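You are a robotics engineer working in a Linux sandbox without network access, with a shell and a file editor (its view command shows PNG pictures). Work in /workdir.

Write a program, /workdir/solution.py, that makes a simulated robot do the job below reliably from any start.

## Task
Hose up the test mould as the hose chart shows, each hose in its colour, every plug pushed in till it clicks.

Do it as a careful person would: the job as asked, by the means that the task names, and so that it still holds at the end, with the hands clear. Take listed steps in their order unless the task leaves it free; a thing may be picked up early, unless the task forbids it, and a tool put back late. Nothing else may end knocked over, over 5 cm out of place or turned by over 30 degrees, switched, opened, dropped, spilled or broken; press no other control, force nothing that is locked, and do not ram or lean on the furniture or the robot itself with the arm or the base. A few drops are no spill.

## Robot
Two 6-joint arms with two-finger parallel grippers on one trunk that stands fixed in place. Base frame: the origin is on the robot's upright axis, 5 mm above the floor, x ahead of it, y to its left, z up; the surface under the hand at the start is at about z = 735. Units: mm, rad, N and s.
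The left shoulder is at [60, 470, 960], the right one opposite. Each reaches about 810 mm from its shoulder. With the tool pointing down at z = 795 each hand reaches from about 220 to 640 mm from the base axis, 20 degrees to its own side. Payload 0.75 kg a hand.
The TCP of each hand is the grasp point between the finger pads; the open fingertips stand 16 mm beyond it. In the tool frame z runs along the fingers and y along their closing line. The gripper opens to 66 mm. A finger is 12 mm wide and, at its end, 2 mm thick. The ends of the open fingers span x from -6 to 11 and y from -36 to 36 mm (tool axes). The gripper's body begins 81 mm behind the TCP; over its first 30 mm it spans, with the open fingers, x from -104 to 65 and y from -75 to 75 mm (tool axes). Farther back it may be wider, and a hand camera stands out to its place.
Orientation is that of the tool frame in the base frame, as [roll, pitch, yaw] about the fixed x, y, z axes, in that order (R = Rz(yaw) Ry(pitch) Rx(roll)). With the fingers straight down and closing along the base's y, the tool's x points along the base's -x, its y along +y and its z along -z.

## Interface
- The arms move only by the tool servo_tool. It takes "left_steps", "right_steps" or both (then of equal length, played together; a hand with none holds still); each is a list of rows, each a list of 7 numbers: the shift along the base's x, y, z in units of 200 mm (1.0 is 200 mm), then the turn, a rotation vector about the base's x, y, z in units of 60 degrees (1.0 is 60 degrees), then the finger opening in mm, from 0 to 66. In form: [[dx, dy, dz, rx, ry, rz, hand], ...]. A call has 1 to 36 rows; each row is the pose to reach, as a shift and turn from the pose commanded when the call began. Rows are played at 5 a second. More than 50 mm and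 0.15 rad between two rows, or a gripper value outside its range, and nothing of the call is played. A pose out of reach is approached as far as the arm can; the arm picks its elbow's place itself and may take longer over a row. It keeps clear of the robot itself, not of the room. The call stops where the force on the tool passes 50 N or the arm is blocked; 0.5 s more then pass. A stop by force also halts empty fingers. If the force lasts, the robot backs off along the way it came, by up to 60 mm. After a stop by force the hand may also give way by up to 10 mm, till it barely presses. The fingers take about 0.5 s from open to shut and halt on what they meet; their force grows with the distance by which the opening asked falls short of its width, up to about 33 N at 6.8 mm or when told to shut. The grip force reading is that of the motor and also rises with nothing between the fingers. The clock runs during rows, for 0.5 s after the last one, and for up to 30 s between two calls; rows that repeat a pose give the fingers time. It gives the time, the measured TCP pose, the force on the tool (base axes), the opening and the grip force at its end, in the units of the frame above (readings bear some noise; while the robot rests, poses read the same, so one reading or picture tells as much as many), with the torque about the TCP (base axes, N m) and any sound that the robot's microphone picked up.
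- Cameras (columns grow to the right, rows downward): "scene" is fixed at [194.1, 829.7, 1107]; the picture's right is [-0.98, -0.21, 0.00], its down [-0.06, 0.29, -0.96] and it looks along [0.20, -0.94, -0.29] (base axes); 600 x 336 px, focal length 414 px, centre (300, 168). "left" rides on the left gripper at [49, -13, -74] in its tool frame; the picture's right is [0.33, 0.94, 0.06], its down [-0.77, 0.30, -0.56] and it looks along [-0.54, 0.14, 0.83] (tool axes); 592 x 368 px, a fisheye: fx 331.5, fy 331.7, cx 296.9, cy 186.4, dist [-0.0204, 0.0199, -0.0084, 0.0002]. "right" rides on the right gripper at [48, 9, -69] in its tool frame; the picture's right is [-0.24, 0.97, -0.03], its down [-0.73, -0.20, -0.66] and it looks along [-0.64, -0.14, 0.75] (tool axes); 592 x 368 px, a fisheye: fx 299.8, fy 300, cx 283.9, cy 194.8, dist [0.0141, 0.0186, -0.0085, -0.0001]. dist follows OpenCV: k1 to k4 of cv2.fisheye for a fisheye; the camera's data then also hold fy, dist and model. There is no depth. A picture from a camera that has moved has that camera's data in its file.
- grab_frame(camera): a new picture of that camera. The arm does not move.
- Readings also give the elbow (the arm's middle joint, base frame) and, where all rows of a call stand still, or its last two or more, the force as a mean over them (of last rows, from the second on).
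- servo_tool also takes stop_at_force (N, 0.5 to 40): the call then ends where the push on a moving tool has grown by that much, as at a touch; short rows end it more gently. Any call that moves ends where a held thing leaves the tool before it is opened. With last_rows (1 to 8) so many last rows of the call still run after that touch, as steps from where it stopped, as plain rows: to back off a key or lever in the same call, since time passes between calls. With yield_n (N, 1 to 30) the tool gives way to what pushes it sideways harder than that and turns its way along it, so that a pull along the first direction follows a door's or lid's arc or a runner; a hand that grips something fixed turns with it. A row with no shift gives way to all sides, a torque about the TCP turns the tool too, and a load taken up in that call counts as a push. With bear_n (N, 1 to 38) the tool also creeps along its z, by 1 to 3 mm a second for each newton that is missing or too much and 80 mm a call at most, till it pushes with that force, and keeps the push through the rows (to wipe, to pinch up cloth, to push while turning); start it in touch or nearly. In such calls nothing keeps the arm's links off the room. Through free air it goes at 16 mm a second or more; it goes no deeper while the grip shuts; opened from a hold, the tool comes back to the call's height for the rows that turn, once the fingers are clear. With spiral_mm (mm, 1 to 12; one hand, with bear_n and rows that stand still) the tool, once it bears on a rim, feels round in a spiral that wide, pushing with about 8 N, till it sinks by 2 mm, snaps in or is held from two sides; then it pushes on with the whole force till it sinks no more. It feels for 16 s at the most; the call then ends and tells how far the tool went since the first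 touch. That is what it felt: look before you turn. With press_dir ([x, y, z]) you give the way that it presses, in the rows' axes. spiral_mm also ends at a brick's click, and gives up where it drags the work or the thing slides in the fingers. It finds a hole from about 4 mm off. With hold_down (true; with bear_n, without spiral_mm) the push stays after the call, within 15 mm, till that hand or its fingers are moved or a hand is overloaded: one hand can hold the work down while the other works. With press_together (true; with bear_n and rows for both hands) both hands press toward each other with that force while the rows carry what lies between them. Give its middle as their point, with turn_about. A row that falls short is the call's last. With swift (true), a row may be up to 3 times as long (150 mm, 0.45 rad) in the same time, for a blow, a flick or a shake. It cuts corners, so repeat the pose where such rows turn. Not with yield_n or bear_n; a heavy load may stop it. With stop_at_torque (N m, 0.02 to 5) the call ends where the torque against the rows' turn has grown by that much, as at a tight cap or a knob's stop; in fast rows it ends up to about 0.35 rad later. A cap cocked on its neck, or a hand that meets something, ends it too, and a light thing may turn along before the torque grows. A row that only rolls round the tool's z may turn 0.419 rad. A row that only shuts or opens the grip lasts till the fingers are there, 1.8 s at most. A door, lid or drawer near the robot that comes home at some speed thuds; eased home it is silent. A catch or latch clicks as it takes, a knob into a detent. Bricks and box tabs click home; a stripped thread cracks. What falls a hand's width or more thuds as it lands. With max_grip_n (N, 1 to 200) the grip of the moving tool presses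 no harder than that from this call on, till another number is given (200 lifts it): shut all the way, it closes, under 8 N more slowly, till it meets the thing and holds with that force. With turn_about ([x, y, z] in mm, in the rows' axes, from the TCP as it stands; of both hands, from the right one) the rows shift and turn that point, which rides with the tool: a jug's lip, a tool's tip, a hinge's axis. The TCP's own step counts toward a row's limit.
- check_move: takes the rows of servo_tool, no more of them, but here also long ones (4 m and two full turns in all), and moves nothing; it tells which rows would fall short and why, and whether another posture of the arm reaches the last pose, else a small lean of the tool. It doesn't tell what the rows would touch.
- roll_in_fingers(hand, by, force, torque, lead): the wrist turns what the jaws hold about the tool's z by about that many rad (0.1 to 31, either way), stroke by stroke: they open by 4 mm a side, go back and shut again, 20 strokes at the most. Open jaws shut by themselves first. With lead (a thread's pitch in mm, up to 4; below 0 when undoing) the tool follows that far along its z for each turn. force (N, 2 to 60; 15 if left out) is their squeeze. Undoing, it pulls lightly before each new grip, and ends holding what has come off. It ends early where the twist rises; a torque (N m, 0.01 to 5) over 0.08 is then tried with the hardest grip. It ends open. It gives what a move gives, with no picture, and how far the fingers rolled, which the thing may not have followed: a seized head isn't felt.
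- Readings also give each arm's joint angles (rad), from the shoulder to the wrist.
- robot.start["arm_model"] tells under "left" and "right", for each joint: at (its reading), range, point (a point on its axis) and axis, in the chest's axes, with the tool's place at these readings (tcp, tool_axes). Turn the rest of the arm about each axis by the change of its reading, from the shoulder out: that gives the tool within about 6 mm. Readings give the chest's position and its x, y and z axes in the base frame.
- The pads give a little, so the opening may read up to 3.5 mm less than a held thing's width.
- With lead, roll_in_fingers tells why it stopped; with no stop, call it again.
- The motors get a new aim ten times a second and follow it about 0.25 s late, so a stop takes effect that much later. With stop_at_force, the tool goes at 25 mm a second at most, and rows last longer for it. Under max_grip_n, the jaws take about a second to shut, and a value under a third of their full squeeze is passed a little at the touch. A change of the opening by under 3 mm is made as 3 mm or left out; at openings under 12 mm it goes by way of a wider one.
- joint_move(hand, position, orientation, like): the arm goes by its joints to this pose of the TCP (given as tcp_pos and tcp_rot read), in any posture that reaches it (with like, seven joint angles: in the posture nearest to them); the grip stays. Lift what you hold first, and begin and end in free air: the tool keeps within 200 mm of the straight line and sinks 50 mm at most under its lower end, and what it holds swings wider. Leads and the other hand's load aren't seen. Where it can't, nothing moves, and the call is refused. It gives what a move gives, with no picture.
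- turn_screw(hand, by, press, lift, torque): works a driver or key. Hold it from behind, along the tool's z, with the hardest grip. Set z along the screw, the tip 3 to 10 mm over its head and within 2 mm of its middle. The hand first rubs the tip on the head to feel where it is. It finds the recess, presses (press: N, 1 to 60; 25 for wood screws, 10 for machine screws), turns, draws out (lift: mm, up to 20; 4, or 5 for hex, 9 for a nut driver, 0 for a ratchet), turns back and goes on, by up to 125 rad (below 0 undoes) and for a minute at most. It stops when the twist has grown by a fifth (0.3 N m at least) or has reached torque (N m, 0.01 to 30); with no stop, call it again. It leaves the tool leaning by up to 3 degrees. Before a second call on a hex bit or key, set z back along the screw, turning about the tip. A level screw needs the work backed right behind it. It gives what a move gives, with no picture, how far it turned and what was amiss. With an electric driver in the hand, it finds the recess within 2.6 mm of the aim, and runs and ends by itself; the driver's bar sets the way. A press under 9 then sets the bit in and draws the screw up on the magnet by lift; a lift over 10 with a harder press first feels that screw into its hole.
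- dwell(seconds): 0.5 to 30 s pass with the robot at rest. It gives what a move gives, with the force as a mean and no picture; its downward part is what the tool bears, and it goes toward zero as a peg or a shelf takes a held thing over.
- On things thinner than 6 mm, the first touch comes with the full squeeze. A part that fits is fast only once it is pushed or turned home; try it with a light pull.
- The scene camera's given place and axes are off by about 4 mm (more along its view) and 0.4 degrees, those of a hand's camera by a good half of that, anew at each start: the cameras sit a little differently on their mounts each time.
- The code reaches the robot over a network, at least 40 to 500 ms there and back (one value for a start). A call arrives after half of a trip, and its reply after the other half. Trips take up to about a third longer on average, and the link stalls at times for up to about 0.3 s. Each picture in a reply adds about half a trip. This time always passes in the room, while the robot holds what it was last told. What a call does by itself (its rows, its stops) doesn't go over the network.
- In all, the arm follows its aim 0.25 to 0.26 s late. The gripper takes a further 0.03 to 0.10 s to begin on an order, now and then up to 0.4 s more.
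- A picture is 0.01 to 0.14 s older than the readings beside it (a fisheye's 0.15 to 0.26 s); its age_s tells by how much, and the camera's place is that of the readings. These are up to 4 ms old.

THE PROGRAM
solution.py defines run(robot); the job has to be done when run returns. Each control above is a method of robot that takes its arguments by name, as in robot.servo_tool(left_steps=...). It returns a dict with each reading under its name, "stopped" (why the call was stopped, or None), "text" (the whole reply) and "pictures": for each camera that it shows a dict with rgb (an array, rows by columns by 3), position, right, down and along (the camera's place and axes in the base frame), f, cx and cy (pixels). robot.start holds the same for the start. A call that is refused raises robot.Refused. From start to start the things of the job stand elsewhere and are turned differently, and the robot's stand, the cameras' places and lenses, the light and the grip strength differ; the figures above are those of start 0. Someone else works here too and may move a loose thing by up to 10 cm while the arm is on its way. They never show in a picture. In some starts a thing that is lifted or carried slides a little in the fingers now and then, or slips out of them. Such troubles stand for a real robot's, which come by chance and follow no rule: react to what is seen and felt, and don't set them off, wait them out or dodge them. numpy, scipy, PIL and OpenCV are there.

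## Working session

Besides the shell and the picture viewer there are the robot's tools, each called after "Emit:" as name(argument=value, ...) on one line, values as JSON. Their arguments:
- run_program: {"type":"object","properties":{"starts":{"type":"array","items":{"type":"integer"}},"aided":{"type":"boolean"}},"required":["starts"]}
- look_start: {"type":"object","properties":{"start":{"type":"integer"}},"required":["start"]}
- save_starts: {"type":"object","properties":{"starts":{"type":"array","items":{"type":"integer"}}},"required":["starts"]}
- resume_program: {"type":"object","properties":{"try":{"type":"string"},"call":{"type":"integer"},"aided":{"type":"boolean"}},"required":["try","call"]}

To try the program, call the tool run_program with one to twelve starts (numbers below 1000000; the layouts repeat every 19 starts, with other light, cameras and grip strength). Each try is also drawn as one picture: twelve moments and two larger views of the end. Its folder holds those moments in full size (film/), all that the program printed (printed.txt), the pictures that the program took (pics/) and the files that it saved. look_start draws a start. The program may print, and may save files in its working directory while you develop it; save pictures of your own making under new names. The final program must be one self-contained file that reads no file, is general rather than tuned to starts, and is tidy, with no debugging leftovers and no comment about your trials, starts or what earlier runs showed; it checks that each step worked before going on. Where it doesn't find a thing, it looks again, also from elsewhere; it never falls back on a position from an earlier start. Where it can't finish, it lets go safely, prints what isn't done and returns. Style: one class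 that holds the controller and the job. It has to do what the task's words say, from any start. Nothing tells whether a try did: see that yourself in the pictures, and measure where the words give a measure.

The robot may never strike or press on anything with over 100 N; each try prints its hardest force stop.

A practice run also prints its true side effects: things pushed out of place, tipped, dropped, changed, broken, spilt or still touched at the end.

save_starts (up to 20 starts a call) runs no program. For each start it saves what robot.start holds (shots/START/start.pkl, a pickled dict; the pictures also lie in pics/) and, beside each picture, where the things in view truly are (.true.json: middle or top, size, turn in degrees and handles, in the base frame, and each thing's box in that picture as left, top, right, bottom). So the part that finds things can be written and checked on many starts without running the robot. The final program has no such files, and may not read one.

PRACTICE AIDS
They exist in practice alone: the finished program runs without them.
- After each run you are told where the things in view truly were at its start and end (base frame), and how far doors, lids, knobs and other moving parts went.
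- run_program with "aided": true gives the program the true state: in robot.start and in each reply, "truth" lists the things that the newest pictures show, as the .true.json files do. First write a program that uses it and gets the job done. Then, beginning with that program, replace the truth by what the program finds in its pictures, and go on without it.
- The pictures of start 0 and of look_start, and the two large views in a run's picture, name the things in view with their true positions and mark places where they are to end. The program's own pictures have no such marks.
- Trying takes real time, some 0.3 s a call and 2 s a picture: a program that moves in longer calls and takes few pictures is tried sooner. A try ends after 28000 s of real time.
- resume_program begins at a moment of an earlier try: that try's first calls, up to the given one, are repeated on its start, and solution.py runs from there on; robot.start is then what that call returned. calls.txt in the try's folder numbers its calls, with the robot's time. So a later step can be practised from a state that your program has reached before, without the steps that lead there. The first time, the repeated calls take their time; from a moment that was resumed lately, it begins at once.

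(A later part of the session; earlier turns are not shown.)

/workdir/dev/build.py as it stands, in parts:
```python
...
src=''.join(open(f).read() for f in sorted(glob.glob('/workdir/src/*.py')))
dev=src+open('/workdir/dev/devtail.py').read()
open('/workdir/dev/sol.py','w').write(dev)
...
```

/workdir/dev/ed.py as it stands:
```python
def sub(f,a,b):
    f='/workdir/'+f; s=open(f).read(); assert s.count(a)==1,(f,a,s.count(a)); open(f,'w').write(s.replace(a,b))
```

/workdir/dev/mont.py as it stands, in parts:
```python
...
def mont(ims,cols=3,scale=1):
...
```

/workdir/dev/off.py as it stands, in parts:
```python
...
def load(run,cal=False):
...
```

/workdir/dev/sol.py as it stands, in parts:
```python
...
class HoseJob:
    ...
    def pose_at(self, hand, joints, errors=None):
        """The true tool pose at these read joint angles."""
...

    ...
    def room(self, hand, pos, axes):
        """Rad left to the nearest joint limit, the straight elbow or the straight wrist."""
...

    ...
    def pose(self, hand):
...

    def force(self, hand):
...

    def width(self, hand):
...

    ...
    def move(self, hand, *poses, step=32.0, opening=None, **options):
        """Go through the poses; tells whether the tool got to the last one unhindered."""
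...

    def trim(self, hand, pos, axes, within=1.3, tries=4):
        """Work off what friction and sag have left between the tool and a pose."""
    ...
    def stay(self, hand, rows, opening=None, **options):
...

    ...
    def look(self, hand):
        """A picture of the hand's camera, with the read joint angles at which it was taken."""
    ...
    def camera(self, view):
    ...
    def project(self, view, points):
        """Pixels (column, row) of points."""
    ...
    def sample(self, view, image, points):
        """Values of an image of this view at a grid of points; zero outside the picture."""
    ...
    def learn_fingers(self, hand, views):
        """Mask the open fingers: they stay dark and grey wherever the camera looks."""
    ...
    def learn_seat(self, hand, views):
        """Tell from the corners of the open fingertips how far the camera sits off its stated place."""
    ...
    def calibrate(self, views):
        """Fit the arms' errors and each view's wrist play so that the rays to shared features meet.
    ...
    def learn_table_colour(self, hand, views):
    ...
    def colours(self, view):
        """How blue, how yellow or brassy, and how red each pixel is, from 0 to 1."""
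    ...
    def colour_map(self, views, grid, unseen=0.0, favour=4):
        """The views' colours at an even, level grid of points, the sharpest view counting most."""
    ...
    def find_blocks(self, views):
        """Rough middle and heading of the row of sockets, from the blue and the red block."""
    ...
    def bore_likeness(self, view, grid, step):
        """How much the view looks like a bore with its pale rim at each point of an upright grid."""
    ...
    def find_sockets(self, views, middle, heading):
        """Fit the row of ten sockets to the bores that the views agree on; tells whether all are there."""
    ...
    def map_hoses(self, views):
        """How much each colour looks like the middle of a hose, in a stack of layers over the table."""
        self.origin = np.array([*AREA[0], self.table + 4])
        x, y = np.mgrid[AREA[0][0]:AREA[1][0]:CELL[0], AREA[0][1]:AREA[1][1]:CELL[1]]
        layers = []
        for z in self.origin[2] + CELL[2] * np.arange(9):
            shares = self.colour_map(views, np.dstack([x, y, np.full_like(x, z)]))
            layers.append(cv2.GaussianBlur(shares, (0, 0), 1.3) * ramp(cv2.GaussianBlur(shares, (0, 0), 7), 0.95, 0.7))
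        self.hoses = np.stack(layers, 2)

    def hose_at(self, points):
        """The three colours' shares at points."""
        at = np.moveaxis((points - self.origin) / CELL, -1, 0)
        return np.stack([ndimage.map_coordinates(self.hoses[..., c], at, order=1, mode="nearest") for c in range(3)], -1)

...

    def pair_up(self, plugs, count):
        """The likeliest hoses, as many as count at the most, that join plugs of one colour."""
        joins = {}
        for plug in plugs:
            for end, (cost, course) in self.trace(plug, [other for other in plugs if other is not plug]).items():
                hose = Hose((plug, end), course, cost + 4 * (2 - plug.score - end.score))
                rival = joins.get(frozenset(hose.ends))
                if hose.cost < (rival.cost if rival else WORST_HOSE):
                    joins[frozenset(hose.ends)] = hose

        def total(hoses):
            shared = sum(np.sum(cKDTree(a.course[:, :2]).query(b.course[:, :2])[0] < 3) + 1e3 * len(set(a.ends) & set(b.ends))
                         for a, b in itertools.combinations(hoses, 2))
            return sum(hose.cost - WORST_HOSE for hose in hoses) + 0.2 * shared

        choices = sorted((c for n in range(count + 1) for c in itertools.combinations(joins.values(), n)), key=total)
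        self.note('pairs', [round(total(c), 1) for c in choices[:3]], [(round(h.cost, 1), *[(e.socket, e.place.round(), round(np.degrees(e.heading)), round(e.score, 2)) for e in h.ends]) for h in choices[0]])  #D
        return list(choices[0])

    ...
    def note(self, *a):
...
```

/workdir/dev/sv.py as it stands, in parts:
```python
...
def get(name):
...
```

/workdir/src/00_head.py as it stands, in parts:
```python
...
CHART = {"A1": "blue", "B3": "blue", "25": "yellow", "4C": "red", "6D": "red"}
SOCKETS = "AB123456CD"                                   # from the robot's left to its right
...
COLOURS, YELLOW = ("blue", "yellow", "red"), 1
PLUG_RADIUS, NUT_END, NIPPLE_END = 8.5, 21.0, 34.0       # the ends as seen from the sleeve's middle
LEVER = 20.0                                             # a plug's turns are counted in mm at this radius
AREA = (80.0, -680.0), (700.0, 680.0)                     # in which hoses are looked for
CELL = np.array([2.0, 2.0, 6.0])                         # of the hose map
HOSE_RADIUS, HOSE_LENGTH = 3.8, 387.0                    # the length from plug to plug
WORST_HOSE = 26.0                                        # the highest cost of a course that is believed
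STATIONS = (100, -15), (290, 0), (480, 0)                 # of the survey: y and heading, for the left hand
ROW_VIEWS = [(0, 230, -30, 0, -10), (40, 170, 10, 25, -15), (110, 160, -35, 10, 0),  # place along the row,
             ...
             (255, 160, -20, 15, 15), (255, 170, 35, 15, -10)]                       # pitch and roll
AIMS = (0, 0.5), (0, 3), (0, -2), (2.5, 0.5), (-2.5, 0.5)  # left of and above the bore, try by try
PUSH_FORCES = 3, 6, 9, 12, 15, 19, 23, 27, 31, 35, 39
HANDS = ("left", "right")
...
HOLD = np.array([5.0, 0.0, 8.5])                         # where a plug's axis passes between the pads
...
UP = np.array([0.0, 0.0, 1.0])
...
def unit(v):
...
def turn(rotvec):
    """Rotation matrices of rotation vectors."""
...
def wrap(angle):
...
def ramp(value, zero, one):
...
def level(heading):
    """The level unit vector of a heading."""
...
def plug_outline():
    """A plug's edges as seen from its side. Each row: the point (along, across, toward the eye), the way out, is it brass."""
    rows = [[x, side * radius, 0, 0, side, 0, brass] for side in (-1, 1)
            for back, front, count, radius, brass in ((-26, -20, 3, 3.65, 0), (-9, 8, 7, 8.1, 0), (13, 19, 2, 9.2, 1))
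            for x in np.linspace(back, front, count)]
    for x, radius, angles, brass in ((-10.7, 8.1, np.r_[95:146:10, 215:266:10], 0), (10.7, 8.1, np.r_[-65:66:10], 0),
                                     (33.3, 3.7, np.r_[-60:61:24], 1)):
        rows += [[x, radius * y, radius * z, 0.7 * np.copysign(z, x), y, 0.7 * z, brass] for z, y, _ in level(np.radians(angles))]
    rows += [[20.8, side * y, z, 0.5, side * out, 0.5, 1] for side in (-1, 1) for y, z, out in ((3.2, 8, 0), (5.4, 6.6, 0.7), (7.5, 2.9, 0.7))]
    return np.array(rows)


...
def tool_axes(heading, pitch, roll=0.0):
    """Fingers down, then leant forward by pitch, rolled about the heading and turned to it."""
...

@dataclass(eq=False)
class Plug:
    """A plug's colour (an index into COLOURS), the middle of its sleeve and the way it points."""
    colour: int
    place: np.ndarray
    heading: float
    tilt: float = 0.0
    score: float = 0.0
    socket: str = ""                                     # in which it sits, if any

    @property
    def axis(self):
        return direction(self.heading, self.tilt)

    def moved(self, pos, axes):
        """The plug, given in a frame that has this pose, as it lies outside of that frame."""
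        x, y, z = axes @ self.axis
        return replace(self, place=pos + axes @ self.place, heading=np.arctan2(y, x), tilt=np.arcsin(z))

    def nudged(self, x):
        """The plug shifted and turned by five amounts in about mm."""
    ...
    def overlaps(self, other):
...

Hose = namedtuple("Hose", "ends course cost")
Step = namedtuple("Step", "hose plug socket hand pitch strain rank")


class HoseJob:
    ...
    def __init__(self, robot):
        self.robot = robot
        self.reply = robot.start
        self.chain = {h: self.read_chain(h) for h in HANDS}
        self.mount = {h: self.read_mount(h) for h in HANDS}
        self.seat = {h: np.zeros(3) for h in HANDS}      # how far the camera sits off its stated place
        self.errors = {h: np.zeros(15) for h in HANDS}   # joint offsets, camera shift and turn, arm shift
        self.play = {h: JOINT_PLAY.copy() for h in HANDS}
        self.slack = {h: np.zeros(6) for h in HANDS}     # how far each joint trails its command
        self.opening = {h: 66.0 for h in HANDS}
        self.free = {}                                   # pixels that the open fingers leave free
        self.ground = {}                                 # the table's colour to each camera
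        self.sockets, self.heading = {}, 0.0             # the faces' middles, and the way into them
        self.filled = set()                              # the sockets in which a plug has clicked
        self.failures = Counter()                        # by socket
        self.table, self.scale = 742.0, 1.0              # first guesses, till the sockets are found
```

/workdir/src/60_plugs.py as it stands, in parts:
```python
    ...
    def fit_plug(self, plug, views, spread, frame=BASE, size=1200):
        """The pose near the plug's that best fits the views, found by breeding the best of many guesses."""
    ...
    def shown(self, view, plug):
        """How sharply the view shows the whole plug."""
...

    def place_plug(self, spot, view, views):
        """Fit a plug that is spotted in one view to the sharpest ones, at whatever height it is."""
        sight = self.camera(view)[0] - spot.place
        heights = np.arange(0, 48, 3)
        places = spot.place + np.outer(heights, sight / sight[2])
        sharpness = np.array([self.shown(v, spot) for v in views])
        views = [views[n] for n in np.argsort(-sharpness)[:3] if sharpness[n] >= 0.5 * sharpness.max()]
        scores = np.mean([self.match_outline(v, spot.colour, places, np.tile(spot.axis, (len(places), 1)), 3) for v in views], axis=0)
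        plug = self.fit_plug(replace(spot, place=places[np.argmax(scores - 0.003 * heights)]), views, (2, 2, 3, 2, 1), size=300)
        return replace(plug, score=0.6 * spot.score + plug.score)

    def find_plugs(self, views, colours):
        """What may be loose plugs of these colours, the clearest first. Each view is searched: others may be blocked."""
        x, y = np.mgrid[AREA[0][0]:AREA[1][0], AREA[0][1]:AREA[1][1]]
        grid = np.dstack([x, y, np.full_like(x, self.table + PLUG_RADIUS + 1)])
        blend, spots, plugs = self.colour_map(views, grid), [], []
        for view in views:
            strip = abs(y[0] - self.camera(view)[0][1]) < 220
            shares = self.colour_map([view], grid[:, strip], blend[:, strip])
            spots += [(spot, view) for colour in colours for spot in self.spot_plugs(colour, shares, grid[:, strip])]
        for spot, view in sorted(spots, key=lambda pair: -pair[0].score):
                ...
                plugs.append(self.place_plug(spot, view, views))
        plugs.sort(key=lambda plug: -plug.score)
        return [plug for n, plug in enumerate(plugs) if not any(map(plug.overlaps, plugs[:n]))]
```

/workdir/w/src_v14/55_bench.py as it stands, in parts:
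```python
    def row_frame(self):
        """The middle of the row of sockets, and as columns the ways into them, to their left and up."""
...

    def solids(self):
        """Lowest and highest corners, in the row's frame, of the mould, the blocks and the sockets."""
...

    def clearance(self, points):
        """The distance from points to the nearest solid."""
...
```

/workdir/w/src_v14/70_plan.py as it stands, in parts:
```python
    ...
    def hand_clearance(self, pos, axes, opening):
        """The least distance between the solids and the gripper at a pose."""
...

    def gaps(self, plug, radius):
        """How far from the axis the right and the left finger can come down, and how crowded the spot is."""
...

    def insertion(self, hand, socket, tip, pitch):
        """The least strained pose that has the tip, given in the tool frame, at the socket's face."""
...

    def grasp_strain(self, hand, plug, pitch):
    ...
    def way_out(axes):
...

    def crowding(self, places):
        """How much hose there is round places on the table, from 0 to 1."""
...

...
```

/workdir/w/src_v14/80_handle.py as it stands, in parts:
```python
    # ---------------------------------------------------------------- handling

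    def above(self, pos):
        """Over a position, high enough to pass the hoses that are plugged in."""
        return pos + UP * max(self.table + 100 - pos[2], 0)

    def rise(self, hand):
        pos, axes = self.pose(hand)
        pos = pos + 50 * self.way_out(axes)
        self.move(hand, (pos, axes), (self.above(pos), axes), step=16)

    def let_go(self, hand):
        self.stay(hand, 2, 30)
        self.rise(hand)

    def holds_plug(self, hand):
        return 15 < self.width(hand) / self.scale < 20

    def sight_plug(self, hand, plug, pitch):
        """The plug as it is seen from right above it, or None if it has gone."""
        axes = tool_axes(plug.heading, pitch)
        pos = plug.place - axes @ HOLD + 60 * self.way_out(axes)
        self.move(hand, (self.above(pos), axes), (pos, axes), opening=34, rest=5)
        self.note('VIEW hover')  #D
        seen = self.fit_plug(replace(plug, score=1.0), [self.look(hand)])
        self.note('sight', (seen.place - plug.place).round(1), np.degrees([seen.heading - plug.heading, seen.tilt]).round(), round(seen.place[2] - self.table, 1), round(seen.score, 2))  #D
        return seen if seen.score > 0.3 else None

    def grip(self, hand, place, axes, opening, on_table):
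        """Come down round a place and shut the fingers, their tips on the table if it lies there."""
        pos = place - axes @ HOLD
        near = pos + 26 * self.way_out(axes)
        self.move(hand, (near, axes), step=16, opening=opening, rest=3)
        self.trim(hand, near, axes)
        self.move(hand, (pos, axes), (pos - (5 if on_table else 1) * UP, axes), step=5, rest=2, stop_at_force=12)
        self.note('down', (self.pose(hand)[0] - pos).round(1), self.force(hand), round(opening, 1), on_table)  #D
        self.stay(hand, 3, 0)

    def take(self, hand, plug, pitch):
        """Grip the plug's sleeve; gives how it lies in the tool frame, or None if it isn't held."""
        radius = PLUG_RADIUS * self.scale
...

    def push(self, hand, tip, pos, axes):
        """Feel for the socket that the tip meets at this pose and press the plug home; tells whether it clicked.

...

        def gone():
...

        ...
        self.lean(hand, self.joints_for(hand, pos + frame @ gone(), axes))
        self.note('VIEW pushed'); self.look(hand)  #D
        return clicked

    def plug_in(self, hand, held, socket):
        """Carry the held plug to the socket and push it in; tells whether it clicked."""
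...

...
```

View /workdir/w/a.png

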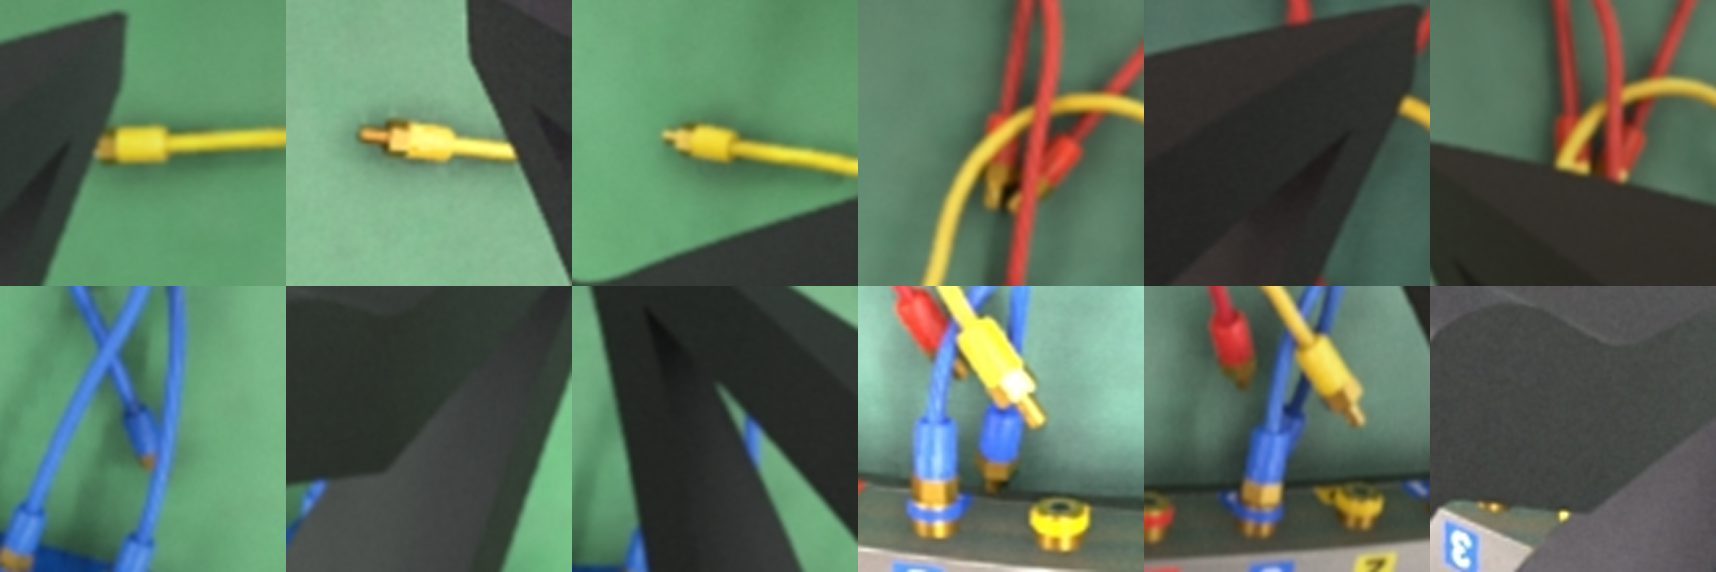

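```bash
cd /workdir && python3 - <<'E'
import sys; sys.path.insert(0,'dev')
from ed import sub
sub('src/00_head.py','''Hose = namedtuple("Hose", "ends course cost")
Step = namedtuple("Step", "hose plug socket hand pitch strain rank")
''','''@dataclass(eq=False)
class Hose:
    """Two plugs, the course from the first to the second, and how ill that fits the pictures."""
    ends: tuple
    course: np.ndarray
    cost: float

    @property
    def points(self):
        """Points that cover it from end to end when each is as thick as a hose."""
        first, second = (end.place + PLUG_BODY @ [end.axis, level(end.heading + np.pi / 2)] for end in self.ends)
        return np.vstack([first, self.course, second[::-1]])

    @property
    def sockets(self):
        return {end.socket for end in self.ends if end.socket}


Step = namedtuple("Step", "hose plug socket hand pitch strain")
''')
sub('src/00_head.py','LEVER = 20.0 ','PLUG_BODY = np.array([(28, 0), (17, 5), (17, -5), (5, 4.5), (5, -4.5), (-7, 4.5), (-7, -4.5)])\nLEVER = 20.0 ')
sub('src/00_head.py','STATIONS = (100, -15), (290, 0), (480, 0)                 # of the survey: y and heading, for the left hand',
 'STATIONS = (40, -20), (160, -10), (280, 0), (380, 0), (490, 0)  # of the survey: y and heading, for the left hand\nSURVEY_SHIFTS = (0, 0), (50, 50), (-50, -40), (30, 110)   # ahead and outward, for looking again')
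sub('src/00_head.py','''        self.failures = Counter() ''','''        self.hose_map, self.hoses = None, []             # as the last survey showed them
        self.failures = Counter() ''')
E
cat > src/65_hoses.py <<'E'

    # ---------------------------------------------------------------- hoses

    def map_hoses(self, views):
        """How much each colour looks like the middle of a hose, in a stack of layers over the table."""
        x, y = np.mgrid[AREA[0][0]:AREA[1][0]:CELL[0], AREA[0][1]:AREA[1][1]:CELL[1]]
        layers = []
        for z in self.table + HOSE_RADIUS + CELL[2] * np.arange(11):
            shares = self.colour_map(views, np.dstack([x, y, np.full_like(x, z)]), favour=2)
            layers.append(cv2.GaussianBlur(shares, (0, 0), 1.3) * ramp(cv2.GaussianBlur(shares, (0, 0), 7), 0.95, 0.7))
        self.hose_map = np.moveaxis(layers, (3, 0), (0, 3))

    def hose_at(self, points):
        """The three colours' shares at points."""
        at = np.moveaxis((points - [*AREA[0], self.table + HOSE_RADIUS]) / CELL, -1, 0)
        return np.stack([ndimage.map_coordinates(layers, at, order=1, mode="nearest") for layers in self.hose_map], -1)

    def trace(self, plug, ends):
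        """Follow the hose from a plug by a beam search: the likeliest hose to each end, and last to an unseen end."""
        bends, rises = (a.ravel() for a in np.meshgrid([0, 0.06, -0.06, 0.13, -0.13, 0.25, -0.25, 0.45, -0.45], [0, 2, -2]))
        courses = (plug.place - 14 * plug.axis)[None, None]
        headings, costs = np.array([plug.heading + np.pi]), np.zeros(1)
        hoses, unseen = [Hose((plug, end), courses[0], np.inf) for end in ends], None
        for length in np.arange(5, 1.12 * HOSE_LENGTH, 5):
            headings = headings[:, None] + bends
            places = courses[:, -1:] + np.sqrt(25 - rises ** 2)[:, None] * level(headings) + np.outer(rises, UP)
            shares, height = self.hose_at(places), places[..., 2] - self.table - HOSE_RADIUS
            seen = np.maximum(shares[..., plug.colour], 0.6 * shares.max(-1))
            costs = costs[:, None] + (1 - seen) ** 2 + 5 * bends ** 2 + 0.02 * abs(rises) + 0.0005 * height + (height < -2)
            order = np.argsort(costs, axis=None)
            cells = np.dstack([places / [3, 3, 6], headings / 0.12]).reshape(-1, 4).round()[order] @ [1, 1e3, 1e6, 1e9]
            keep = np.unravel_index(order[np.sort(np.unique(cells, return_index=True)[1])[:700]], costs.shape)
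            courses = np.concatenate([courses[keep[0]], places[keep][:, None]], 1)
            headings, costs = headings[keep], costs[keep]
            if length < HOSE_LENGTH:
                end = Plug(plug.colour, courses[0, -1] + 17 * level(headings[0]) + 3 * UP, headings[0], score=-0.3)
                unseen = Hose((plug, end), courses[0], costs[0])
            for hose, end in zip(hoses, ends if length > 0.8 * HOSE_LENGTH else []):
                gap = np.linalg.norm((courses[:, -1] - end.place + 17 * end.axis) * [1, 1, 0.5], axis=1)
                total = costs + (gap / 6) ** 2 + 5 * wrap(headings - end.heading) ** 2 + ((length - HOSE_LENGTH) / 10) ** 2
                if total.min() < hose.cost:
                    hose.course, hose.cost = courses[total.argmin()], total.min()
        return hoses + [unseen]

    def seated(self, socket):
        colour = next(COLOURS.index(name) for link, name in CHART.items() if socket in link)
        place = self.sockets[socket] - NUT_END * self.scale * level(self.heading)
        return Plug(colour, place, self.heading, score=1.0, socket=socket)

    def pair_up(self, plugs, count, done):
        """The likeliest hoses, count at the most, that join plugs of one colour beside the hoses that are done."""
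        worst, joins = WORST_HOSE * (2 if count == 1 else 1), []
        for plug in plugs[:2 * count + 1]:
            for hose in self.trace(plug, [other for other in plugs if other is not plug and not (plug.socket and other.socket)]):
                hose.cost += 8 * sum(1 - min(end.score, 1) for end in hose.ends)
                joins += [hose] * int(hose.cost < worst)

        def total(hoses):
            shared = sum(np.sum(cKDTree(a.course[:, :2]).query(b.course[:, :2])[0] < 3) + 1e3 * len(set(a.ends) & set(b.ends))
                         for a, b in itertools.combinations([*hoses, *done], 2))
            unclaimed = sum(bool(plug.socket) for plug in plugs) - sum(len(hose.sockets) for hose in hoses)
            return sum(hose.cost - worst for hose in hoses) + 0.2 * shared + 1e3 * (len(hoses) + unclaimed > count)

        choices = sorted((c for n in range(count + 1) for c in itertools.combinations(joins, n)), key=total)
        key = lambda c: {frozenset(h.ends) for h in c}  #D
        self.note('pairs', 'margin', next((round(total(c) - total(choices[0]), 1) for c in choices if key(c) != key(choices[0])), 0), [(round(h.cost, 1), *[(e.socket, e.place.round(), round(np.degrees(e.heading)), round(e.score, 2)) for e in h.ends]) for h in choices[0]])  #D
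        return list(choices[0])

    def find_hoses(self, views):
        """Find the hoses, plugged in or not; tells whether all of them were seen from plug to plug."""
        self.filled = {socket for socket in self.filled if self.occupied(socket, views) > 0.25}
        self.map_hoses(views)
        open_links = Counter(COLOURS.index(name) for link, name in CHART.items() if not self.filled >= set(link))
        done = [link for link in CHART if self.filled >= set(link)]
        plugs = [self.seated(socket) for socket in sorted(self.filled.difference(*done))] + self.find_plugs(views, open_links)
        self.hoses = [self.trace(self.seated(a), [self.seated(b)])[0] for a, b in done]
        self.note('done', [(link, round(h.cost, 1)) for link, h in zip(done, self.hoses)], {s: round(float(self.occupied(s, views)), 2) for s in SOCKETS})  #D
        for colour, count in open_links.items():
            self.hoses += self.pair_up([plug for plug in plugs if plug.colour == colour], count,
                                       [hose for hose in self.hoses if hose.ends[0].colour == colour])
        return sum(end.score > 0 for hose in self.hoses for end in hose.ends) == len(SOCKETS)
E
python3 - <<'E'
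import sys; sys.path.insert(0,'/workdir/dev')
from ed import sub
sub('src/60_plugs.py','''    def place_plug(self''','''    def sharpest(self, views, plug):
        sharpness = np.array([self.shown(view, plug) for view in views])
        return [views[n] for n in np.argsort(-sharpness)[:3] if sharpness[n] >= 0.5 * sharpness.max()]

    def occupied(self, socket, views):
        """How much of its hose's colour is seen where the sleeve of a plug in this socket would be."""
        plug = self.seated(socket)
        sleeve = plug.place + np.array([(-9, -4, 0), (-9, 4, 0), (-3, -4, 0), (-3, 4, 0)]) @ self.row_frame()[1].T
        return np.mean([self.sample(view, self.colours(view), sleeve[None])[..., plug.colour] for view in self.sharpest(views, plug)])

    def place_plug(self''')
sub('src/60_plugs.py','''        sharpness = np.array([self.shown(v, spot) for v in views])
        views = [views[n] for n in np.argsort(-sharpness)[:3] if sharpness[n] >= 0.5 * sharpness.max()]
''','''        views = self.sharpest(views, spot)
''')
sub('src/60_plugs.py','''        plugs.sort(key''','''        for socket in set(SOCKETS) - self.filled:
            if self.occupied(socket, views) > 0.8:
                stuck = replace(self.seated(socket), socket="").moved(-6 * level(self.heading), np.eye(3))
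                stuck = self.fit_plug(stuck, self.sharpest(views, stuck), (4, 2, 2, 1, 2), size=300)
                plugs.append(replace(stuck, score=2.5 * stuck.score))
        plugs.sort(key''')
s=open('/workdir/src/70_plan.py').read()
a=s.index('    def gaps'); b=s.index('    def insertion'); c=s.index('    def crowding')
s=s[:a]+s[b:c]+'''    def obstacles(self, hose, place):
        """The points of all hoses but for this hose's own piece round a place."""
        own = hose.points
        far = abs(np.arange(len(own)) - np.linalg.norm(own - place, axis=1).argmin()) > 15
        return np.vstack([own[far]] + [other.points for other in self.hoses if other is not hose])

    def hindrance(self, places, points):
        """How much hoses through these points are in the way of the fingers at each place, from 0 to 2."""
        apart = np.linalg.norm(places[:, None, :2] - points[:, :2], axis=-1)
        high = ramp(points[:, 2] - self.table, 12, 35)
        return ((1 + high * ramp(self.before_row(points), 90, 45)) * ramp(apart, 26 + 28 * high, 10)).max(1)

    def gaps(self, plug, radius, points):
        """How far from the axis the right and the left finger can come down between the hoses round about."""
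        along, left, up = ((points - plug.place) @ turn(plug.heading * UP)).T
        beside = left[(abs(along + 2) < 12) & (up < 12) & (abs(left) > radius + 2)]
        edges = np.array([np.min(side * beside, where=side * beside > 0, initial=np.inf) for side in (-1, 1)])
        return np.clip((edges - HOSE_RADIUS + radius - 2) / 2, radius + 1.5, radius + 7)

    def sidestep(self, plug, axes, points):
        """The shifts along and across a plug at which fingers and plug pass the hoses overhead without catching one."""
        way, frame = self.way_out(axes), turn(plug.heading * UP)
        shifts = np.array(list(itertools.product(range(-60, 21, 5), range(-45, 46, 5), [0])))
        over = points[points[:, 2] > plug.place[2] + 6] - plug.place
        along, left, _ = np.moveaxis((over - np.outer(over[:, 2] / way[2], way)) @ frame - shifts[:, None], -1, 0)
        off_fingers, off_nipple = np.maximum(abs(along + 2) - 8, abs(left) - 17), np.maximum(abs(along - 17) - 17, abs(left) - 7)
        caught = ramp(np.minimum(off_fingers, off_nipple), HOSE_RADIUS + 7, 0).max(-1, initial=0)
        places = plug.place + shifts @ frame.T + np.outer([20, 35, 55], way)[:, None]
        clear = np.minimum(self.hand_clearance(places - axes @ HOLD, axes, 30), self.clearance(places + NIPPLE_END * plug.axis) - 4)
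        cost = np.linalg.norm(shifts, axis=1) / 40 + 3 * caught + 5 * ramp(clear.min(0), 6, 0)
        return (frame * shifts[cost.argmin()]).T[:2]

    def unhandiness(self, spots, socket, points):
        """How ill spots on the table suit a plug that is to go into this socket."""
        best = self.sockets[socket] - 90 * level(self.heading)
        return (3 * self.hindrance(spots, points) + 4 * ramp(self.before_row(spots), 70, 10)
                + np.linalg.norm((spots - best)[:, :2], axis=1) / 80)

    def free_spot(self, step, held):
        """The tool pose that lays the held plug down handy for its socket."""
        back, left, swing = np.array(list(itertools.product((70, 90, 110, 130), range(-80, 81, 20), (-0.5, 0, 0.5)))).T
        spots = self.sockets[step.socket] + np.column_stack([-back, left, 0 * left]) @ self.row_frame()[1].T
        spots[:, 2] = self.table + PLUG_RADIUS
        axes = tool_axes(self.heading + swing, np.clip(held.tilt, 0, 0.8))
        pos = spots - axes @ HOLD
        cost = self.strain(step.hand, pos, axes, 30) + self.unhandiness(spots, step.socket, self.obstacles(step.hose, step.plug.place))
        best = np.argmin(cost + abs(swing))
        return pos[best], axes[best]

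    def hose_hold(self, step):
        """The hand, the piece of hose (as a plug) and the pitch by which a plug is best dragged."""
        course = step.hose.course[::1 if step.plug is step.hose.ends[0] else -1]
        choices = []
        for n, flip, hand, pitch in itertools.product(range(3, 28, 3), (0, np.pi), HANDS, (0.0, 0.4)):
            x, y, _ = course[n - 2] - course[n + 2]
            hold = replace(step.plug, place=np.r_[course[n, :2], self.table + PLUG_RADIUS], heading=np.arctan2(y, x) + flip, tilt=0.0)
            crowd = self.hindrance(hold.place[None], self.obstacles(step.hose, course[n]))[0]
            choices.append((self.grasp_strain(hand, hold, pitch) + 4 * crowd + n / 10 + pitch, hand, hold, pitch))
        return min(choices, key=lambda choice: choice[0])[1:]

    def best_drag(self, step, hand, pos, axes):
        """The shift along the table, of the tool at this pose, that leaves the plug most handy."""
        shifts = np.vstack([length * level(np.radians(np.arange(0, 360, 20))) for length in (35, 60, 90)])
        points = self.obstacles(step.hose, step.plug.place)
        raised = points[points[:, 2] > self.table + 15]
        cost = self.unhandiness(step.plug.place + shifts, step.socket, points) + self.strain(hand, pos + shifts, axes, 30)
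        cost += self.hindrance(pos + shifts / 2, raised) + self.hindrance(pos + shifts, raised) + 3 * ramp(shifts @ step.plug.axis, -15, 30)
        return shifts[cost.argmin()]

    # ---------------------------------------------------------------- the order of work

    def step_for(self, hose, plug, socket):
        """The least strained way to put a plug into a socket."""
        choices = []
        for hand, pitch in itertools.product(HANDS, np.radians(np.arange(5, 46, 5))):
            tip = HOLD + (NIPPLE_END * self.scale + 2) * np.array([-np.cos(pitch), 0, np.sin(pitch)])
            strain = self.grasp_strain(hand, plug, pitch) + self.insertion(hand, socket, tip, pitch)[2] + 6 * (pitch - 0.3) ** 2
            choices.append(Step(hose, plug, socket, hand, pitch, strain))
        return min(choices, key=lambda step: step.strain)

    def final_course(self, link):
        """The bow in which a hose will stand out from its two sockets."""
        a, b = (self.sockets[socket] for socket in link)
        t = np.linspace(0, 1, 100)[:, None]
        depth = np.sqrt(HOSE_LENGTH ** 2 - (a - b) @ (a - b)) * 2 * t * (1 - t)
        return a + (b - a) * t ** 2 * (3 - 2 * t) - (32 + depth) * level(self.heading) - 0.1 * depth * UP

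    def landing(self, plug, first, second):
        """Where the stiff hose leaves a loose plug, bound for the second socket, once its other end is in the first.

        Also gives the risk that it ends up elsewhere, which is greatest if it is pushed there and not pulled."""
        side = unit(self.sockets[second] - self.sockets[first])
        offset = (plug.place - self.sockets[first]) @ side
        kept = np.clip(offset, 120, 185)
        place = self.sockets[first] + kept * side - np.interp(kept, [125, 185], [50, 100]) * level(self.heading)
        return place, 0.8 * ramp(kept - offset, 40, 200) + abs(kept - offset) / 1000

    def openings(self, hose, link):
        """The steps with which a hose can be begun for a link, each with the places of its grasps and its cost."""
        swept = np.cross(hose.course[:-1] - hose.course[0], hose.course[1:] - hose.course[0])[:, 2].sum()
        sockets = link if swept > 0 else link[::-1]                  # so that the bow is not turned over
        if any(end.socket not in ("", socket) for end, socket in zip(hose.ends, sockets)):
            sockets = sockets[::-1]
        for (plug, other), (first, second) in ((hose.ends, sockets), (hose.ends[::-1], sockets[::-1])):
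            if not plug.socket:
                step = self.step_for(hose, plug, first)
                places, cost = [plug.place], 2.5 * ramp(step.strain, 3, 10) + ramp(plug.score, 0.8, 0)
                if not other.socket:
                    place, risk = self.landing(other, first, second)
                    places, cost = places + [place], cost + risk
                yield step, np.array(places), cost

    def plan(self):
        """The first step of that order of the hoses in which they are least in one another's way, or None."""
        todo = [hose for hose in self.hoses if len(hose.sockets) < 2]
        links = [[link for link, name in CHART.items() if name == COLOURS[hose.ends[0].colour] and self.filled & set(link) == hose.sockets]
                 for hose in todo]
        shapes = {**{hose: hose.points for hose in self.hoses}, **{link: self.final_course(link) for link in CHART}}
        ways = {(hose, link): [(step, cost, {key: self.hindrance(places, points).sum() for key, points in shapes.items()})
                               for step, places, cost in self.openings(hose, link)]
                for hose, own in zip(todo, links) for link in own}
        ranks = {}
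        for chosen in (chosen for chosen in itertools.product(*links) if len(set(chosen)) == len(chosen) > 0):
            for order in itertools.permutations(zip(todo, chosen)):
                present, costs = set(self.hoses), []
                for hose, link in order:
                    present.remove(hose)
                    costs.append({step: cost + sum(hindered[key] for key in present) for step, cost, hindered in ways[hose, link]})
                    present.add(link)
                rest = 0.9 * sum(min(later.values()) for later in costs[1:])
                for step, cost in costs[0].items():
                    rank = cost + rest + 0.4 * self.failures[step.socket] - 0.9 * len(step.hose.sockets)
                    ranks[step] = min(rank, ranks.get(step, np.inf))
        self.note('plan', [(s.socket, s.hand[0], round(np.degrees(s.pitch)), round(s.strain, 1), round(ranks[s], 2)) for s in sorted(ranks, key=ranks.get)])  #D
        return min(ranks, key=ranks.get, default=None)
'''
s=s.replace("ramp(apart, 26 + 28 * high, 10)).max(1)","ramp(apart, 26 + 28 * high, 10)).max(1, initial=0)")
open('/workdir/src/70_plan.py','w').write(s)
sub('src/55_bench.py','''    def solids(self''','''    def before_row(self, points):
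        return (self.sockets["3"] - points) @ level(self.heading)

    def solids(self''')
E
python3 dev/build.py lib
cat > dev/t37.py <<'E'
"""hoses + plan over the survey samples: t37.py glob [-p]"""
from sv import *
from multiprocessing import Pool
names=sorted(os.path.basename(p)[:-4] for p in glob.glob(f'w/sv/{sys.argv[1]}.pkl'))
def one(n):
    j,V=get(n); L=[]; j.note=lambda *a:L.append(a); f0=set(j.filled); t0=time.time(); full=j.find_hoses(V); t1=time.time(); out=[]
    def idx(e): return next((k for k,p in enumerate(j.P) if p.colour==e.colour and np.linalg.norm((p.place-e.place)[:2])<14 and p.axis@e.axis>.8),None)
    for h in j.hoses:
        k=[idx(e) for e in h.ends]; conflict=any(len(set(k)&set(p))==1 for p in j.pairs)
        if None in k or conflict: out.append(('false' if None in k else 'WRONG',COLOURS[h.ends[0].colour],round(h.cost,1),[(e.socket or tuple(e.place[:2].round()),round(e.score,2),i) for e,i in zip(h.ends,k)]))
    if len(j.hoses)<5: out.append(('count',len(j.hoses)))
    if f0!=j.filled: out.append(('lost',f0-j.filled))
    m=min([a[2] for a in L if a[0]=='pairs'],default=99)
    if m<2.5: out.append(('margin',m))
    if '-p' in sys.argv: j.plan(); out.append(L[-1][1][:4])
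    occ=[a[2] for a in L if a[0]=='done'][0]
    return n,out,t1-t0,time.time()-t1,[h.cost for h in j.hoses],[occ[s] for s in f0],[occ[s] for s in SOCKETS if s not in f0]
if __name__=='__main__':
    R=Pool(2).map(one,names)
    for r in R:
        if r[1]: print(r[0],*r[1])
    print('time',np.mean([r[2:4] for r in R],0),'cost',np.percentile(sum((r[4] for r in R),[]),[50,90,99,100]),'occ',np.percentile(sum((r[5] for r in R),[1]),[0,1,5]),np.percentile(sum((r[6] for r in R),[]),[95,99,100]))
E
time python3 dev/t37.py '000*' -p; time python3 dev/t37.py '014*'
```

```text
000_start0_0 [('4', 'r', 10, 0.5, 0.93), ('A', 'l', 15, 0.0, 0.94), ('1', 'l', 15, 0.0, 0.95), ('B', 'l', 15, 0.0, 1.43)]
000_start10_0 [('A', 'l', 20, 0.2, 1.51), ('4', 'r', 15, 0.0, 1.61), ('3', 'r', 25, 0.1, 1.61), ('B', 'l', 20, 0.2, 1.61)]
000_start11_0 [('A', 'l', 15, 0.0, 0.25), ('6', 'r', 15, 0.0, 0.32), ('D', 'r', 10, 0.1, 0.32), ('C', 'r', 10, 0.2, 0.65)]
000_start12_0 [('4', 'l', 25, 0.7, 0.65), ('B', 'l', 15, 0.0, 0.65), ('1', 'l', 5, 0.3, 0.66), ('A', 'l', 15, 0.0, 0.82)]
000_start13_0 [('D', 'r', 15, 0.0, 0.97), ('C', 'r', 15, 0.0, 1.1), ('3', 'l', 30, 1.3, 1.19), ('B', 'l', 15, 0.0, 1.19)]
000_start14_0 [('5', 'l', 20, 0.0, 0.18), ('2', 'l', 15, 0.0, 0.18), ('A', 'l', 10, 0.1, 0.27), ('1', 'l', 15, 0.0, 0.39)]
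000_start15_0 ('margin', 2.4) [('4', 'r', 25, 0.4, 0.7), ('C', 'r', 15, 0.0, 0.76), ('C', 'r', 15, 0.0, 0.78), ('6', 'r', 15, 0.0, 0.79)]
000_start16_0 [('C', 'r', 15, 0.1, 0.56), ('4', 'r', 15, 0.0, 0.56), ('A', 'l', 15, 0.0, 0.56), ('1', 'l', 30, 1.6, 0.65)]
000_start17_0 [('3', 'l', 25, 0.3, 1.29), ('5', 'r', 20, 0.0, 1.46), ('2', 'l', 20, 0.3, 1.48), ('D', 'r', 15, 0.0, 1.49)]
000_start18_0 [('D', 'r', 15, 0.0, 1.11), ('A', 'l', 15, 0.0, 1.15), ('6', 'l', 25, 1.5, 1.55), ('4', 'l', 25, 0.2, 1.59)]
000_start1_0 [('A', 'l', 15, 0.0, 0.17), ('3', 'l', 20, 0.0, 0.24), ('1', 'l', 15, 0.0, 0.28), ('B', 'l', 15, 0.0, 0.41)]
000_start2_0 [('5', 'r', 25, 0.1, 0.36), ('2', 'l', 15, 0.0, 0.38), ('3', 'l', 20, 0.1, 0.38), ('D', 'r', 15, 0.0, 0.54)]
000_start3_0 [('C', 'r', 15, 0.0, 0.3), ('4', 'r', 25, 0.4, 0.31), ('4', 'r', 15, 0.2, 0.47), ('5', 'r', 35, 3.3, 0.76)]
000_start4_0 [('D', 'r', 15, 0.0, 0.44), ('1', 'l', 20, 0.4, 0.44), ('6', 'r', 15, 0.0, 0.65), ('A', 'l', 15, 0.0, 0.89)]
000_start5_0 [('3', 'r', 30, 1.4, 2.19), ('B', 'l', 15, 0.0, 2.19), ('D', 'r', 10, 0.2, 2.27), ('6', 'r', 15, 0.0, 2.4)]
000_start6_0 [('D', 'r', 15, 0.0, 0.84), ('5', 'r', 15, 0.0, 0.92), ('6', 'r', 10, 0.1, 0.92), ('2', 'l', 35, 2.2, 0.93)]
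000_start7_0 [('2', 'l', 15, 0.0, 1.61), ('5', 'l', 25, 1.2, 1.61), ('C', 'r', 20, 0.0, 1.93), ('6', 'r', 15, 0.9, 1.98)]
000_start8_0 [('5', 'r', 5, 1.7, 1.15), ('1', 'l', 10, 0.3, 1.17), ('C', 'r', 10, 0.1, 1.52), ('4', 'r', 15, 0.5, 1.52)]
000_start9_0 [('5', 'r', 25, 0.3, 1.05), ('2', 'l', 20, 0.0, 1.07), ('3', 'l', 25, 0.3, 1.08), ('3', 'l', 15, 0.8, 1.09)]
time [11.22  1.73] cost [ 4.58  7.49  9.96 10.79] occ [1. 1. 1.] [0.   0.1  0.21]
014_start13_257 ('false', 'red', 11.2, [((340.0, -80.0), 0.47, None), ((367.0, -54.0), 0.92, 5)])
014_start13_298 ('false', 'red', 10.8, [((341.0, -80.0), 0.46, None), ((367.0, -55.0), 0.92, 6)])
014_start13_339 ('false', 'red', 14.4, [((367.0, -55.0), 0.93, 6), ((328.0, -71.0), 0.45, None)]) ('margin', 1.0)
014_start13_383 ('false', 'red', 15.2, [((363.0, -64.0), 0.64, 6), ((339.0, -79.0), 0.46, None)]) ('margin', 0.4)
014_start13_422 ('false', 'red', 14.5, [((367.0, -54.0), 0.91, 6), ((327.0, -78.0), 0.43, None)]) ('margin', 1.3)
014_start13_524 ('false', 'red', 13.2, [((367.0, -55.0), 0.91, 6), ((333.0, -80.0), 0.43, None)]) ('margin', 1.8)
014_start5_357 ('margin', 1.6)
014_start8_647 ('false', 'blue', 16.7, [('B', 1.0, 0), ((506.0, 122.0), -0.3, None)])
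014_start8_690 ('false', 'blue', 17.0, [('B', 1.0, 0), ((500.0, 123.0), -0.3, None)])
time [8.25 0.  ] cost [ 6.83  9.2  14.52 16.96] occ [0.82 0.88 0.99] [0.   0.01 0.37]
real	2m6.231s
user	4m0.854s
sys	0m1.361s

real	4m55.865s
user	8m48.239s
sys	0m2.931s
```

```bash
cd /workdir && python3 - <<'E'
import sys; sys.path.insert(0,'/workdir/dev')
from ed import sub
sub('src/65_hoses.py','''        for colour, count in open_links.items():''','''        for hose in self.hoses:
            self.fade(hose)
        for colour, count in open_links.items():''')
sub('src/65_hoses.py','''    def trace(self''','''    def fade(self, hose):
        """Weaken a hose in the map, so that others may cross it but aren't traced along it."""
        cells = ((hose.course[:, :2] - AREA[0]) / CELL[:2]).round().astype(np.int32)
        weight = cv2.polylines(np.ones(self.hose_map.shape[1:3], np.float32), [cells[:, ::-1].copy()], False, 0.5, 6)
        self.hose_map[hose.ends[0].colour] *= weight[..., None]

    def trace(self''')
sub('src/65_hoses.py','def pair_up(self, plugs, count, done):','def pair_up(self, plugs, count):')
sub('src/65_hoses.py',' that join plugs of one colour beside the hoses that are done.',' that join plugs of one colour.')
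sub('src/65_hoses.py','combinations([*hoses, *done], 2)','combinations(hoses, 2)')
sub('src/65_hoses.py',''', count,
                                       [hose for hose in self.hoses if hose.ends[0].colour == colour])''',', count)')
s=open('/workdir/src/80_handle.py').read()
push=s[s.index('    def push('):s.index('    def plug_in')].replace("        self.note('VIEW pushed'); self.look(hand)  #D\n","")
open('/workdir/src/80_handle.py','w').write('''
    # ---------------------------------------------------------------- handling

    def above(self, hand, pos, axes):
        """The pose over this one that passes the hoses that are plugged in, leant less if the wrist needs it."""
        pos = pos + UP * max(self.table + CARRY_HEIGHT - pos[2], 0)
        leans = np.radians(np.arange(0, 31, 5))
        axes = axes @ turn(np.outer(leans, [0, 1, 0]))
        return pos, axes[np.argmin(leans + 5 * ramp(self.room(hand, pos, axes), 0.06, -0.3))]

    def carry(self, hand, *poses):
        """Move with something in the hand; tells whether it came along without catching."""
        return self.move(hand, *poses, step=16, rest=3, stop_at_force=CATCH_FORCE)

    def let_go(self, hand):
        self.stay(hand, 2, 30)
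        pos, axes = self.pose(hand)
        pos = pos + 50 * self.way_out(axes)
        self.move(hand, (pos, axes), self.above(hand, pos + 40 * UP, axes), step=16)

    def holds_plug(self, hand):
        return 13.5 < self.width(hand) / self.scale < 20.5

    def sight_plug(self, step, points):
        """The plug as it is seen from close above it, or None if it has gone."""
        hand, axes = step.hand, tool_axes(step.plug.heading, step.pitch)
        pos = step.plug.place - axes @ HOLD + 70 * self.way_out(axes) + self.sidestep(step.plug, axes, points)[1]
        opening = 66 if self.hand_clearance(pos, axes, 66) > 10 else 30
        self.move(hand, self.above(hand, pos + 40 * UP, axes), self.above(hand, pos, axes), opening=opening, rest=5)
        self.note('VIEW hover')  #D
        view = self.look(hand)
        for spread in ((4, 4, 5, 2.5, 2.5), (12, 10, 6, 5, 2.5)):
            plug = self.fit_plug(step.plug, [view], spread)
            self.note('sight', (plug.place - step.plug.place).round(), np.degrees([plug.heading - step.plug.heading, plug.tilt]).round(), round(plug.place[2] - self.table), round(plug.score, 2))  #D
            if plug.score > LEAST_MATCH and not any(plug.overlaps(self.seated(socket)) for socket in self.filled):
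                return plug
        return None

    def grip(self, hand, plug, radius, axes, points):
        """Come down round a plug or a piece of hose, easing aside the hoses overhead, and shut the fingers.

        Gives the shift that leads out from under those hoses."""
        (along, across), (right, left) = self.sidestep(plug, axes, points), self.gaps(plug, radius, points)
        pos, way = plug.place - 2 * plug.axis + (left - right) / 2 * axes[:, 1] - axes @ HOLD, self.way_out(axes)
        near = pos + along + 26 * way
        self.move(hand, self.above(hand, near + across + 30 * way, axes), opening=left + right, rest=2)
        self.move(hand, (near + across + 30 * way, axes), (near + across, axes), (near, axes), step=12, rest=3)
        self.trim(hand, near, axes)
        self.move(hand, (pos + along + 11 * way, axes), (pos + 11 * way, axes), (pos, axes), (pos - 4 * UP, axes), step=6, rest=3)
        self.note('down', (self.pose(hand)[0] - pos).round(1), self.force(hand).round(), round(left + right), 'side', round(along @ plug.axis), round(across @ axes[:, 1]))  #D
        if self.pose(hand)[0][2] > pos[2] + 2:
            self.move(hand, (pos - 4 * UP, axes), step=3, rest=3)
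        self.stay(hand, 3, 0)
        return along + across

    def take(self, hand, plug, pitch, points):
        """Grip the plug's sleeve and lift it; gives how it lies in the tool frame, or None if that failed."""
        radius = PLUG_RADIUS * self.scale
        if plug.place[2] < self.table + radius + 5:
            plug = replace(plug, place=np.r_[plug.place[:2], self.table + radius], tilt=plug.tilt * (abs(plug.tilt) > 0.1))
        out = self.grip(hand, plug, radius, tool_axes(plug.heading, pitch + plug.tilt), points)
        pos, axes = self.pose(hand)
        held = replace(plug.moved(-pos @ axes, axes.T), heading=np.pi)
        held.place[1] = 0
        self.note('grip', self.width(hand), round(self.scale, 3), held.place.round(1), np.degrees(held.tilt).round(1))  #D
        if not self.holds_plug(hand):
            return None
        low = pos + out + UP * max(self.table + 15 - plug.place[2], 0)
        if self.carry(hand, (low, axes), self.above(hand, low + 50 * self.way_out(axes), axes)) and self.holds_plug(hand):
            return held
        self.note('lost', self.width(hand), self.force(hand))  #D
        self.move(hand, (low + 10 * UP, axes), step=12)
        return None

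    def tip(self, plug):
        return plug.place + NIPPLE_END * self.scale * plug.axis

    def inspect(self, view, held):
        """How the plug lies in the tool frame now, or None if it isn't properly held."""
        frame = self.pose_at(view["hand"], view["joints"])
        for spread in ((4, 1, 4, 0.7, 3), (7, 1, 7, 1, 7)):
            seen = self.fit_plug(held, [view], spread, frame)
            self.note('inspect', self.width(hand), (np.array([held.axis, [0, 1, 0], np.cross(held.axis, [0, 1, 0])]) @ (self.tip(seen) - self.tip(held))).round(1), np.degrees([seen.heading - np.pi, seen.tilt - held.tilt]).round(1), round(seen.score, 2))  #D
            if seen.score > LEAST_MATCH + 0.08:
                return seen
        return seen if seen.score > LEAST_MATCH else None

    def bore_offset(self, view, socket):
        """How far a close view shows the socket's bore from where it is mapped."""
        steps = 0.25 * np.array([UP, level(self.heading + np.pi / 2)])
        offsets = (np.moveaxis(np.indices((129, 129)), 0, -1) - 64) @ steps
        likeness, _ = self.bore_likeness(view, self.sockets[socket] + offsets, 0.25)
        self.note('bore', offsets.reshape(-1, 3)[likeness.argmax()].round(1), likeness.max().round(2))  #D
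        return offsets.reshape(-1, 3)[likeness.argmax()] * (likeness.max() > 0.65)

'''+push+'''    def bring(self, hand, held, socket):
        """Carry the held plug over the hoses and down before its socket; tells whether it got there."""
        ahead, (at, at_axes) = level(self.heading), self.pose(hand)
        pos, axes, _ = self.insertion(hand, socket, self.tip(held), held.tilt)
        back = at - max(75 - self.before_row(at), 0) * ahead
        return self.carry(hand, self.above(hand, back, at_axes), self.above(hand, pos - 50 * ahead, axes), (pos - 42 * ahead, axes))

    def plug_in(self, hand, held, socket):
        """Aim the held plug at the bore and push, a little off that aim after a miss; tells whether it clicked."""
        ahead, left, _ = self.row_frame()[1].T
        aims = list(AIMS)
        for _ in range(len(AIMS) + 3):
            pos, axes, strain = self.insertion(hand, socket, self.tip(held), held.tilt)
            if not aims or strain > 15 or not self.holds_plug(hand):
                break
            self.move(hand, (pos - 42 * ahead, axes), (pos - 28 * ahead, axes), step=10, rest=5)
            self.note('VIEW bore', held.place.round(2).tolist(), round(held.tilt, 4), held.colour)  #D
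            view, before = self.look(hand), held
            held = self.inspect(view, before)
            if not held:
                break
            if abs(held.tilt - before.tilt) < 0.08 and np.linalg.norm(self.tip(held) - self.tip(before)) < 6:
                pos, axes, _ = self.insertion(hand, socket, self.tip(held), held.tilt)
                pos = pos + self.bore_offset(view, socket) + aims.pop(0) @ np.array([left, UP])
                if self.push(hand, self.tip(held), pos, axes):
                    return True
                self.move(hand, (self.pose(hand)[0] - 35 * ahead, axes), step=6)
        return False

    def put_down(self, step, held):
        """Lay the held plug on a free spot near its socket."""
        hand, (pos, axes) = step.hand, self.free_spot(step, held)
        self.note('put down', pos.round())  #D
        self.carry(hand, self.above(hand, *self.pose(hand)), self.above(hand, pos, axes), (pos, axes))

    def connect(self, step):
        """Put one plug into its socket; tells whether it clicked."""
        hand, points, clicked = step.hand, self.obstacles(step.hose, step.plug.place), False
        self.note('STEP', step.socket, hand, round(np.degrees(step.pitch)), step.plug.place.round(), round(np.degrees(step.plug.heading)))  #D
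        plug = self.sight_plug(step, points)
        held = plug and self.take(hand, plug, step.pitch, points)
        if held:
            pos, axes = self.pose(hand)
            if not self.bring(hand, held, step.socket):
                self.note('lost on the way', self.width(hand), self.force(hand))  #D
                if self.width(hand) > 3:
                    self.carry(hand, self.above(hand, *self.pose(hand)), (pos, axes), (pos - 50 * UP, axes))
            elif self.plug_in(hand, held, step.socket):
                clicked = True
            elif self.holds_plug(hand):
                self.put_down(step, held)
        self.let_go(hand)
        return clicked

    def drag(self, step):
        """Draw a plug that can't be taken where it lies along the table, by its hose; gives the hand used."""
        hand, hold, pitch = self.hose_hold(step)
        self.note('SHIFT', step.socket, hand, step.plug.place.round(), hold.place.round())  #D
        axes = tool_axes(hold.heading, pitch)
        self.move(hand, self.above(hand, hold.place + 110 * UP, axes))
        self.grip(hand, hold, HOSE_RADIUS + 2, axes, self.obstacles(step.hose, hold.place))
        self.note('hose grip', self.width(hand))  #D
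        if 2 < self.width(hand) < 10:
            pos = self.pose(hand)[0] + 8 * UP
            shift = self.best_drag(step, hand, pos, axes)
            self.note('hose drag', shift.round())  #D
            self.carry(hand, (pos, axes), (pos + shift, axes))
        self.let_go(hand)
        return hand
''')
sub('src/00_head.py','PUSH_FORCES =','''LEAST_MATCH = 0.24                                       # of an outline with a close view, to be a plug
CARRY_HEIGHT = 88.0                                      # of the tool over the table
CATCH_FORCE = 30.0                                       # at which a carried hose is taken to have caught
PUSH_FORCES =''')
sub('src/00_head.py','AIMS = (0, 0.5), (0, 3), (0, -2), (2.5, 0.5), (-2.5, 0.5)  #','AIMS = (0, 0), (0, 2.5), (0, -2.5), (2.5, 0), (-2.5, 0)  #')
E
cat > dev/t38.py <<'E'
from off import *
j,V=load('014_start9'); j.note=print
for h in HANDS:
    own=[v for v in V if v['hand']==h]; j.learn_fingers(h,own[:3]); j.learn_table_colour(h,own[:3]); j.learn_fingers(h,own); j.learn_seat(h,own)
print(j.calibrate(V)); print(j.find_sockets(V,*j.find_blocks(V)))
I=[]
for v in sorted(V,key=lambda v:np.linalg.norm(j.camera(v)[0]-j.sockets['A']))[:4]:
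    im=v['rgb'][...,::-1].copy()
    for s in 'AB1': cv2.circle(im,j.project(v,j.sockets[s]).round().astype(int).tolist(),2,(0,0,255),-1)
    I.append(im)
cv2.imwrite('w/a.png',mont(I,2))
E
python3 dev/build.py lib; python3 dev/t38.py
```

```text
seat left [ 4.   -0.94 -1.38] 0.0011913116023458403
seat right [ 2.59  0.94 -1.23] 0.0012165976021866615
[221  96  31 294 208  42 294 292 307 282 340 159 271  27 117 182 435 330 315 299 249 170 138 101 213 275]
row [513.19 -18.31 790.97 -47.6   -1.94  49.5  104.    55.02] [0.14 0.52 0.54 0.6  0.6  0.61 0.6  0.57 0.54 0.48]
False
```

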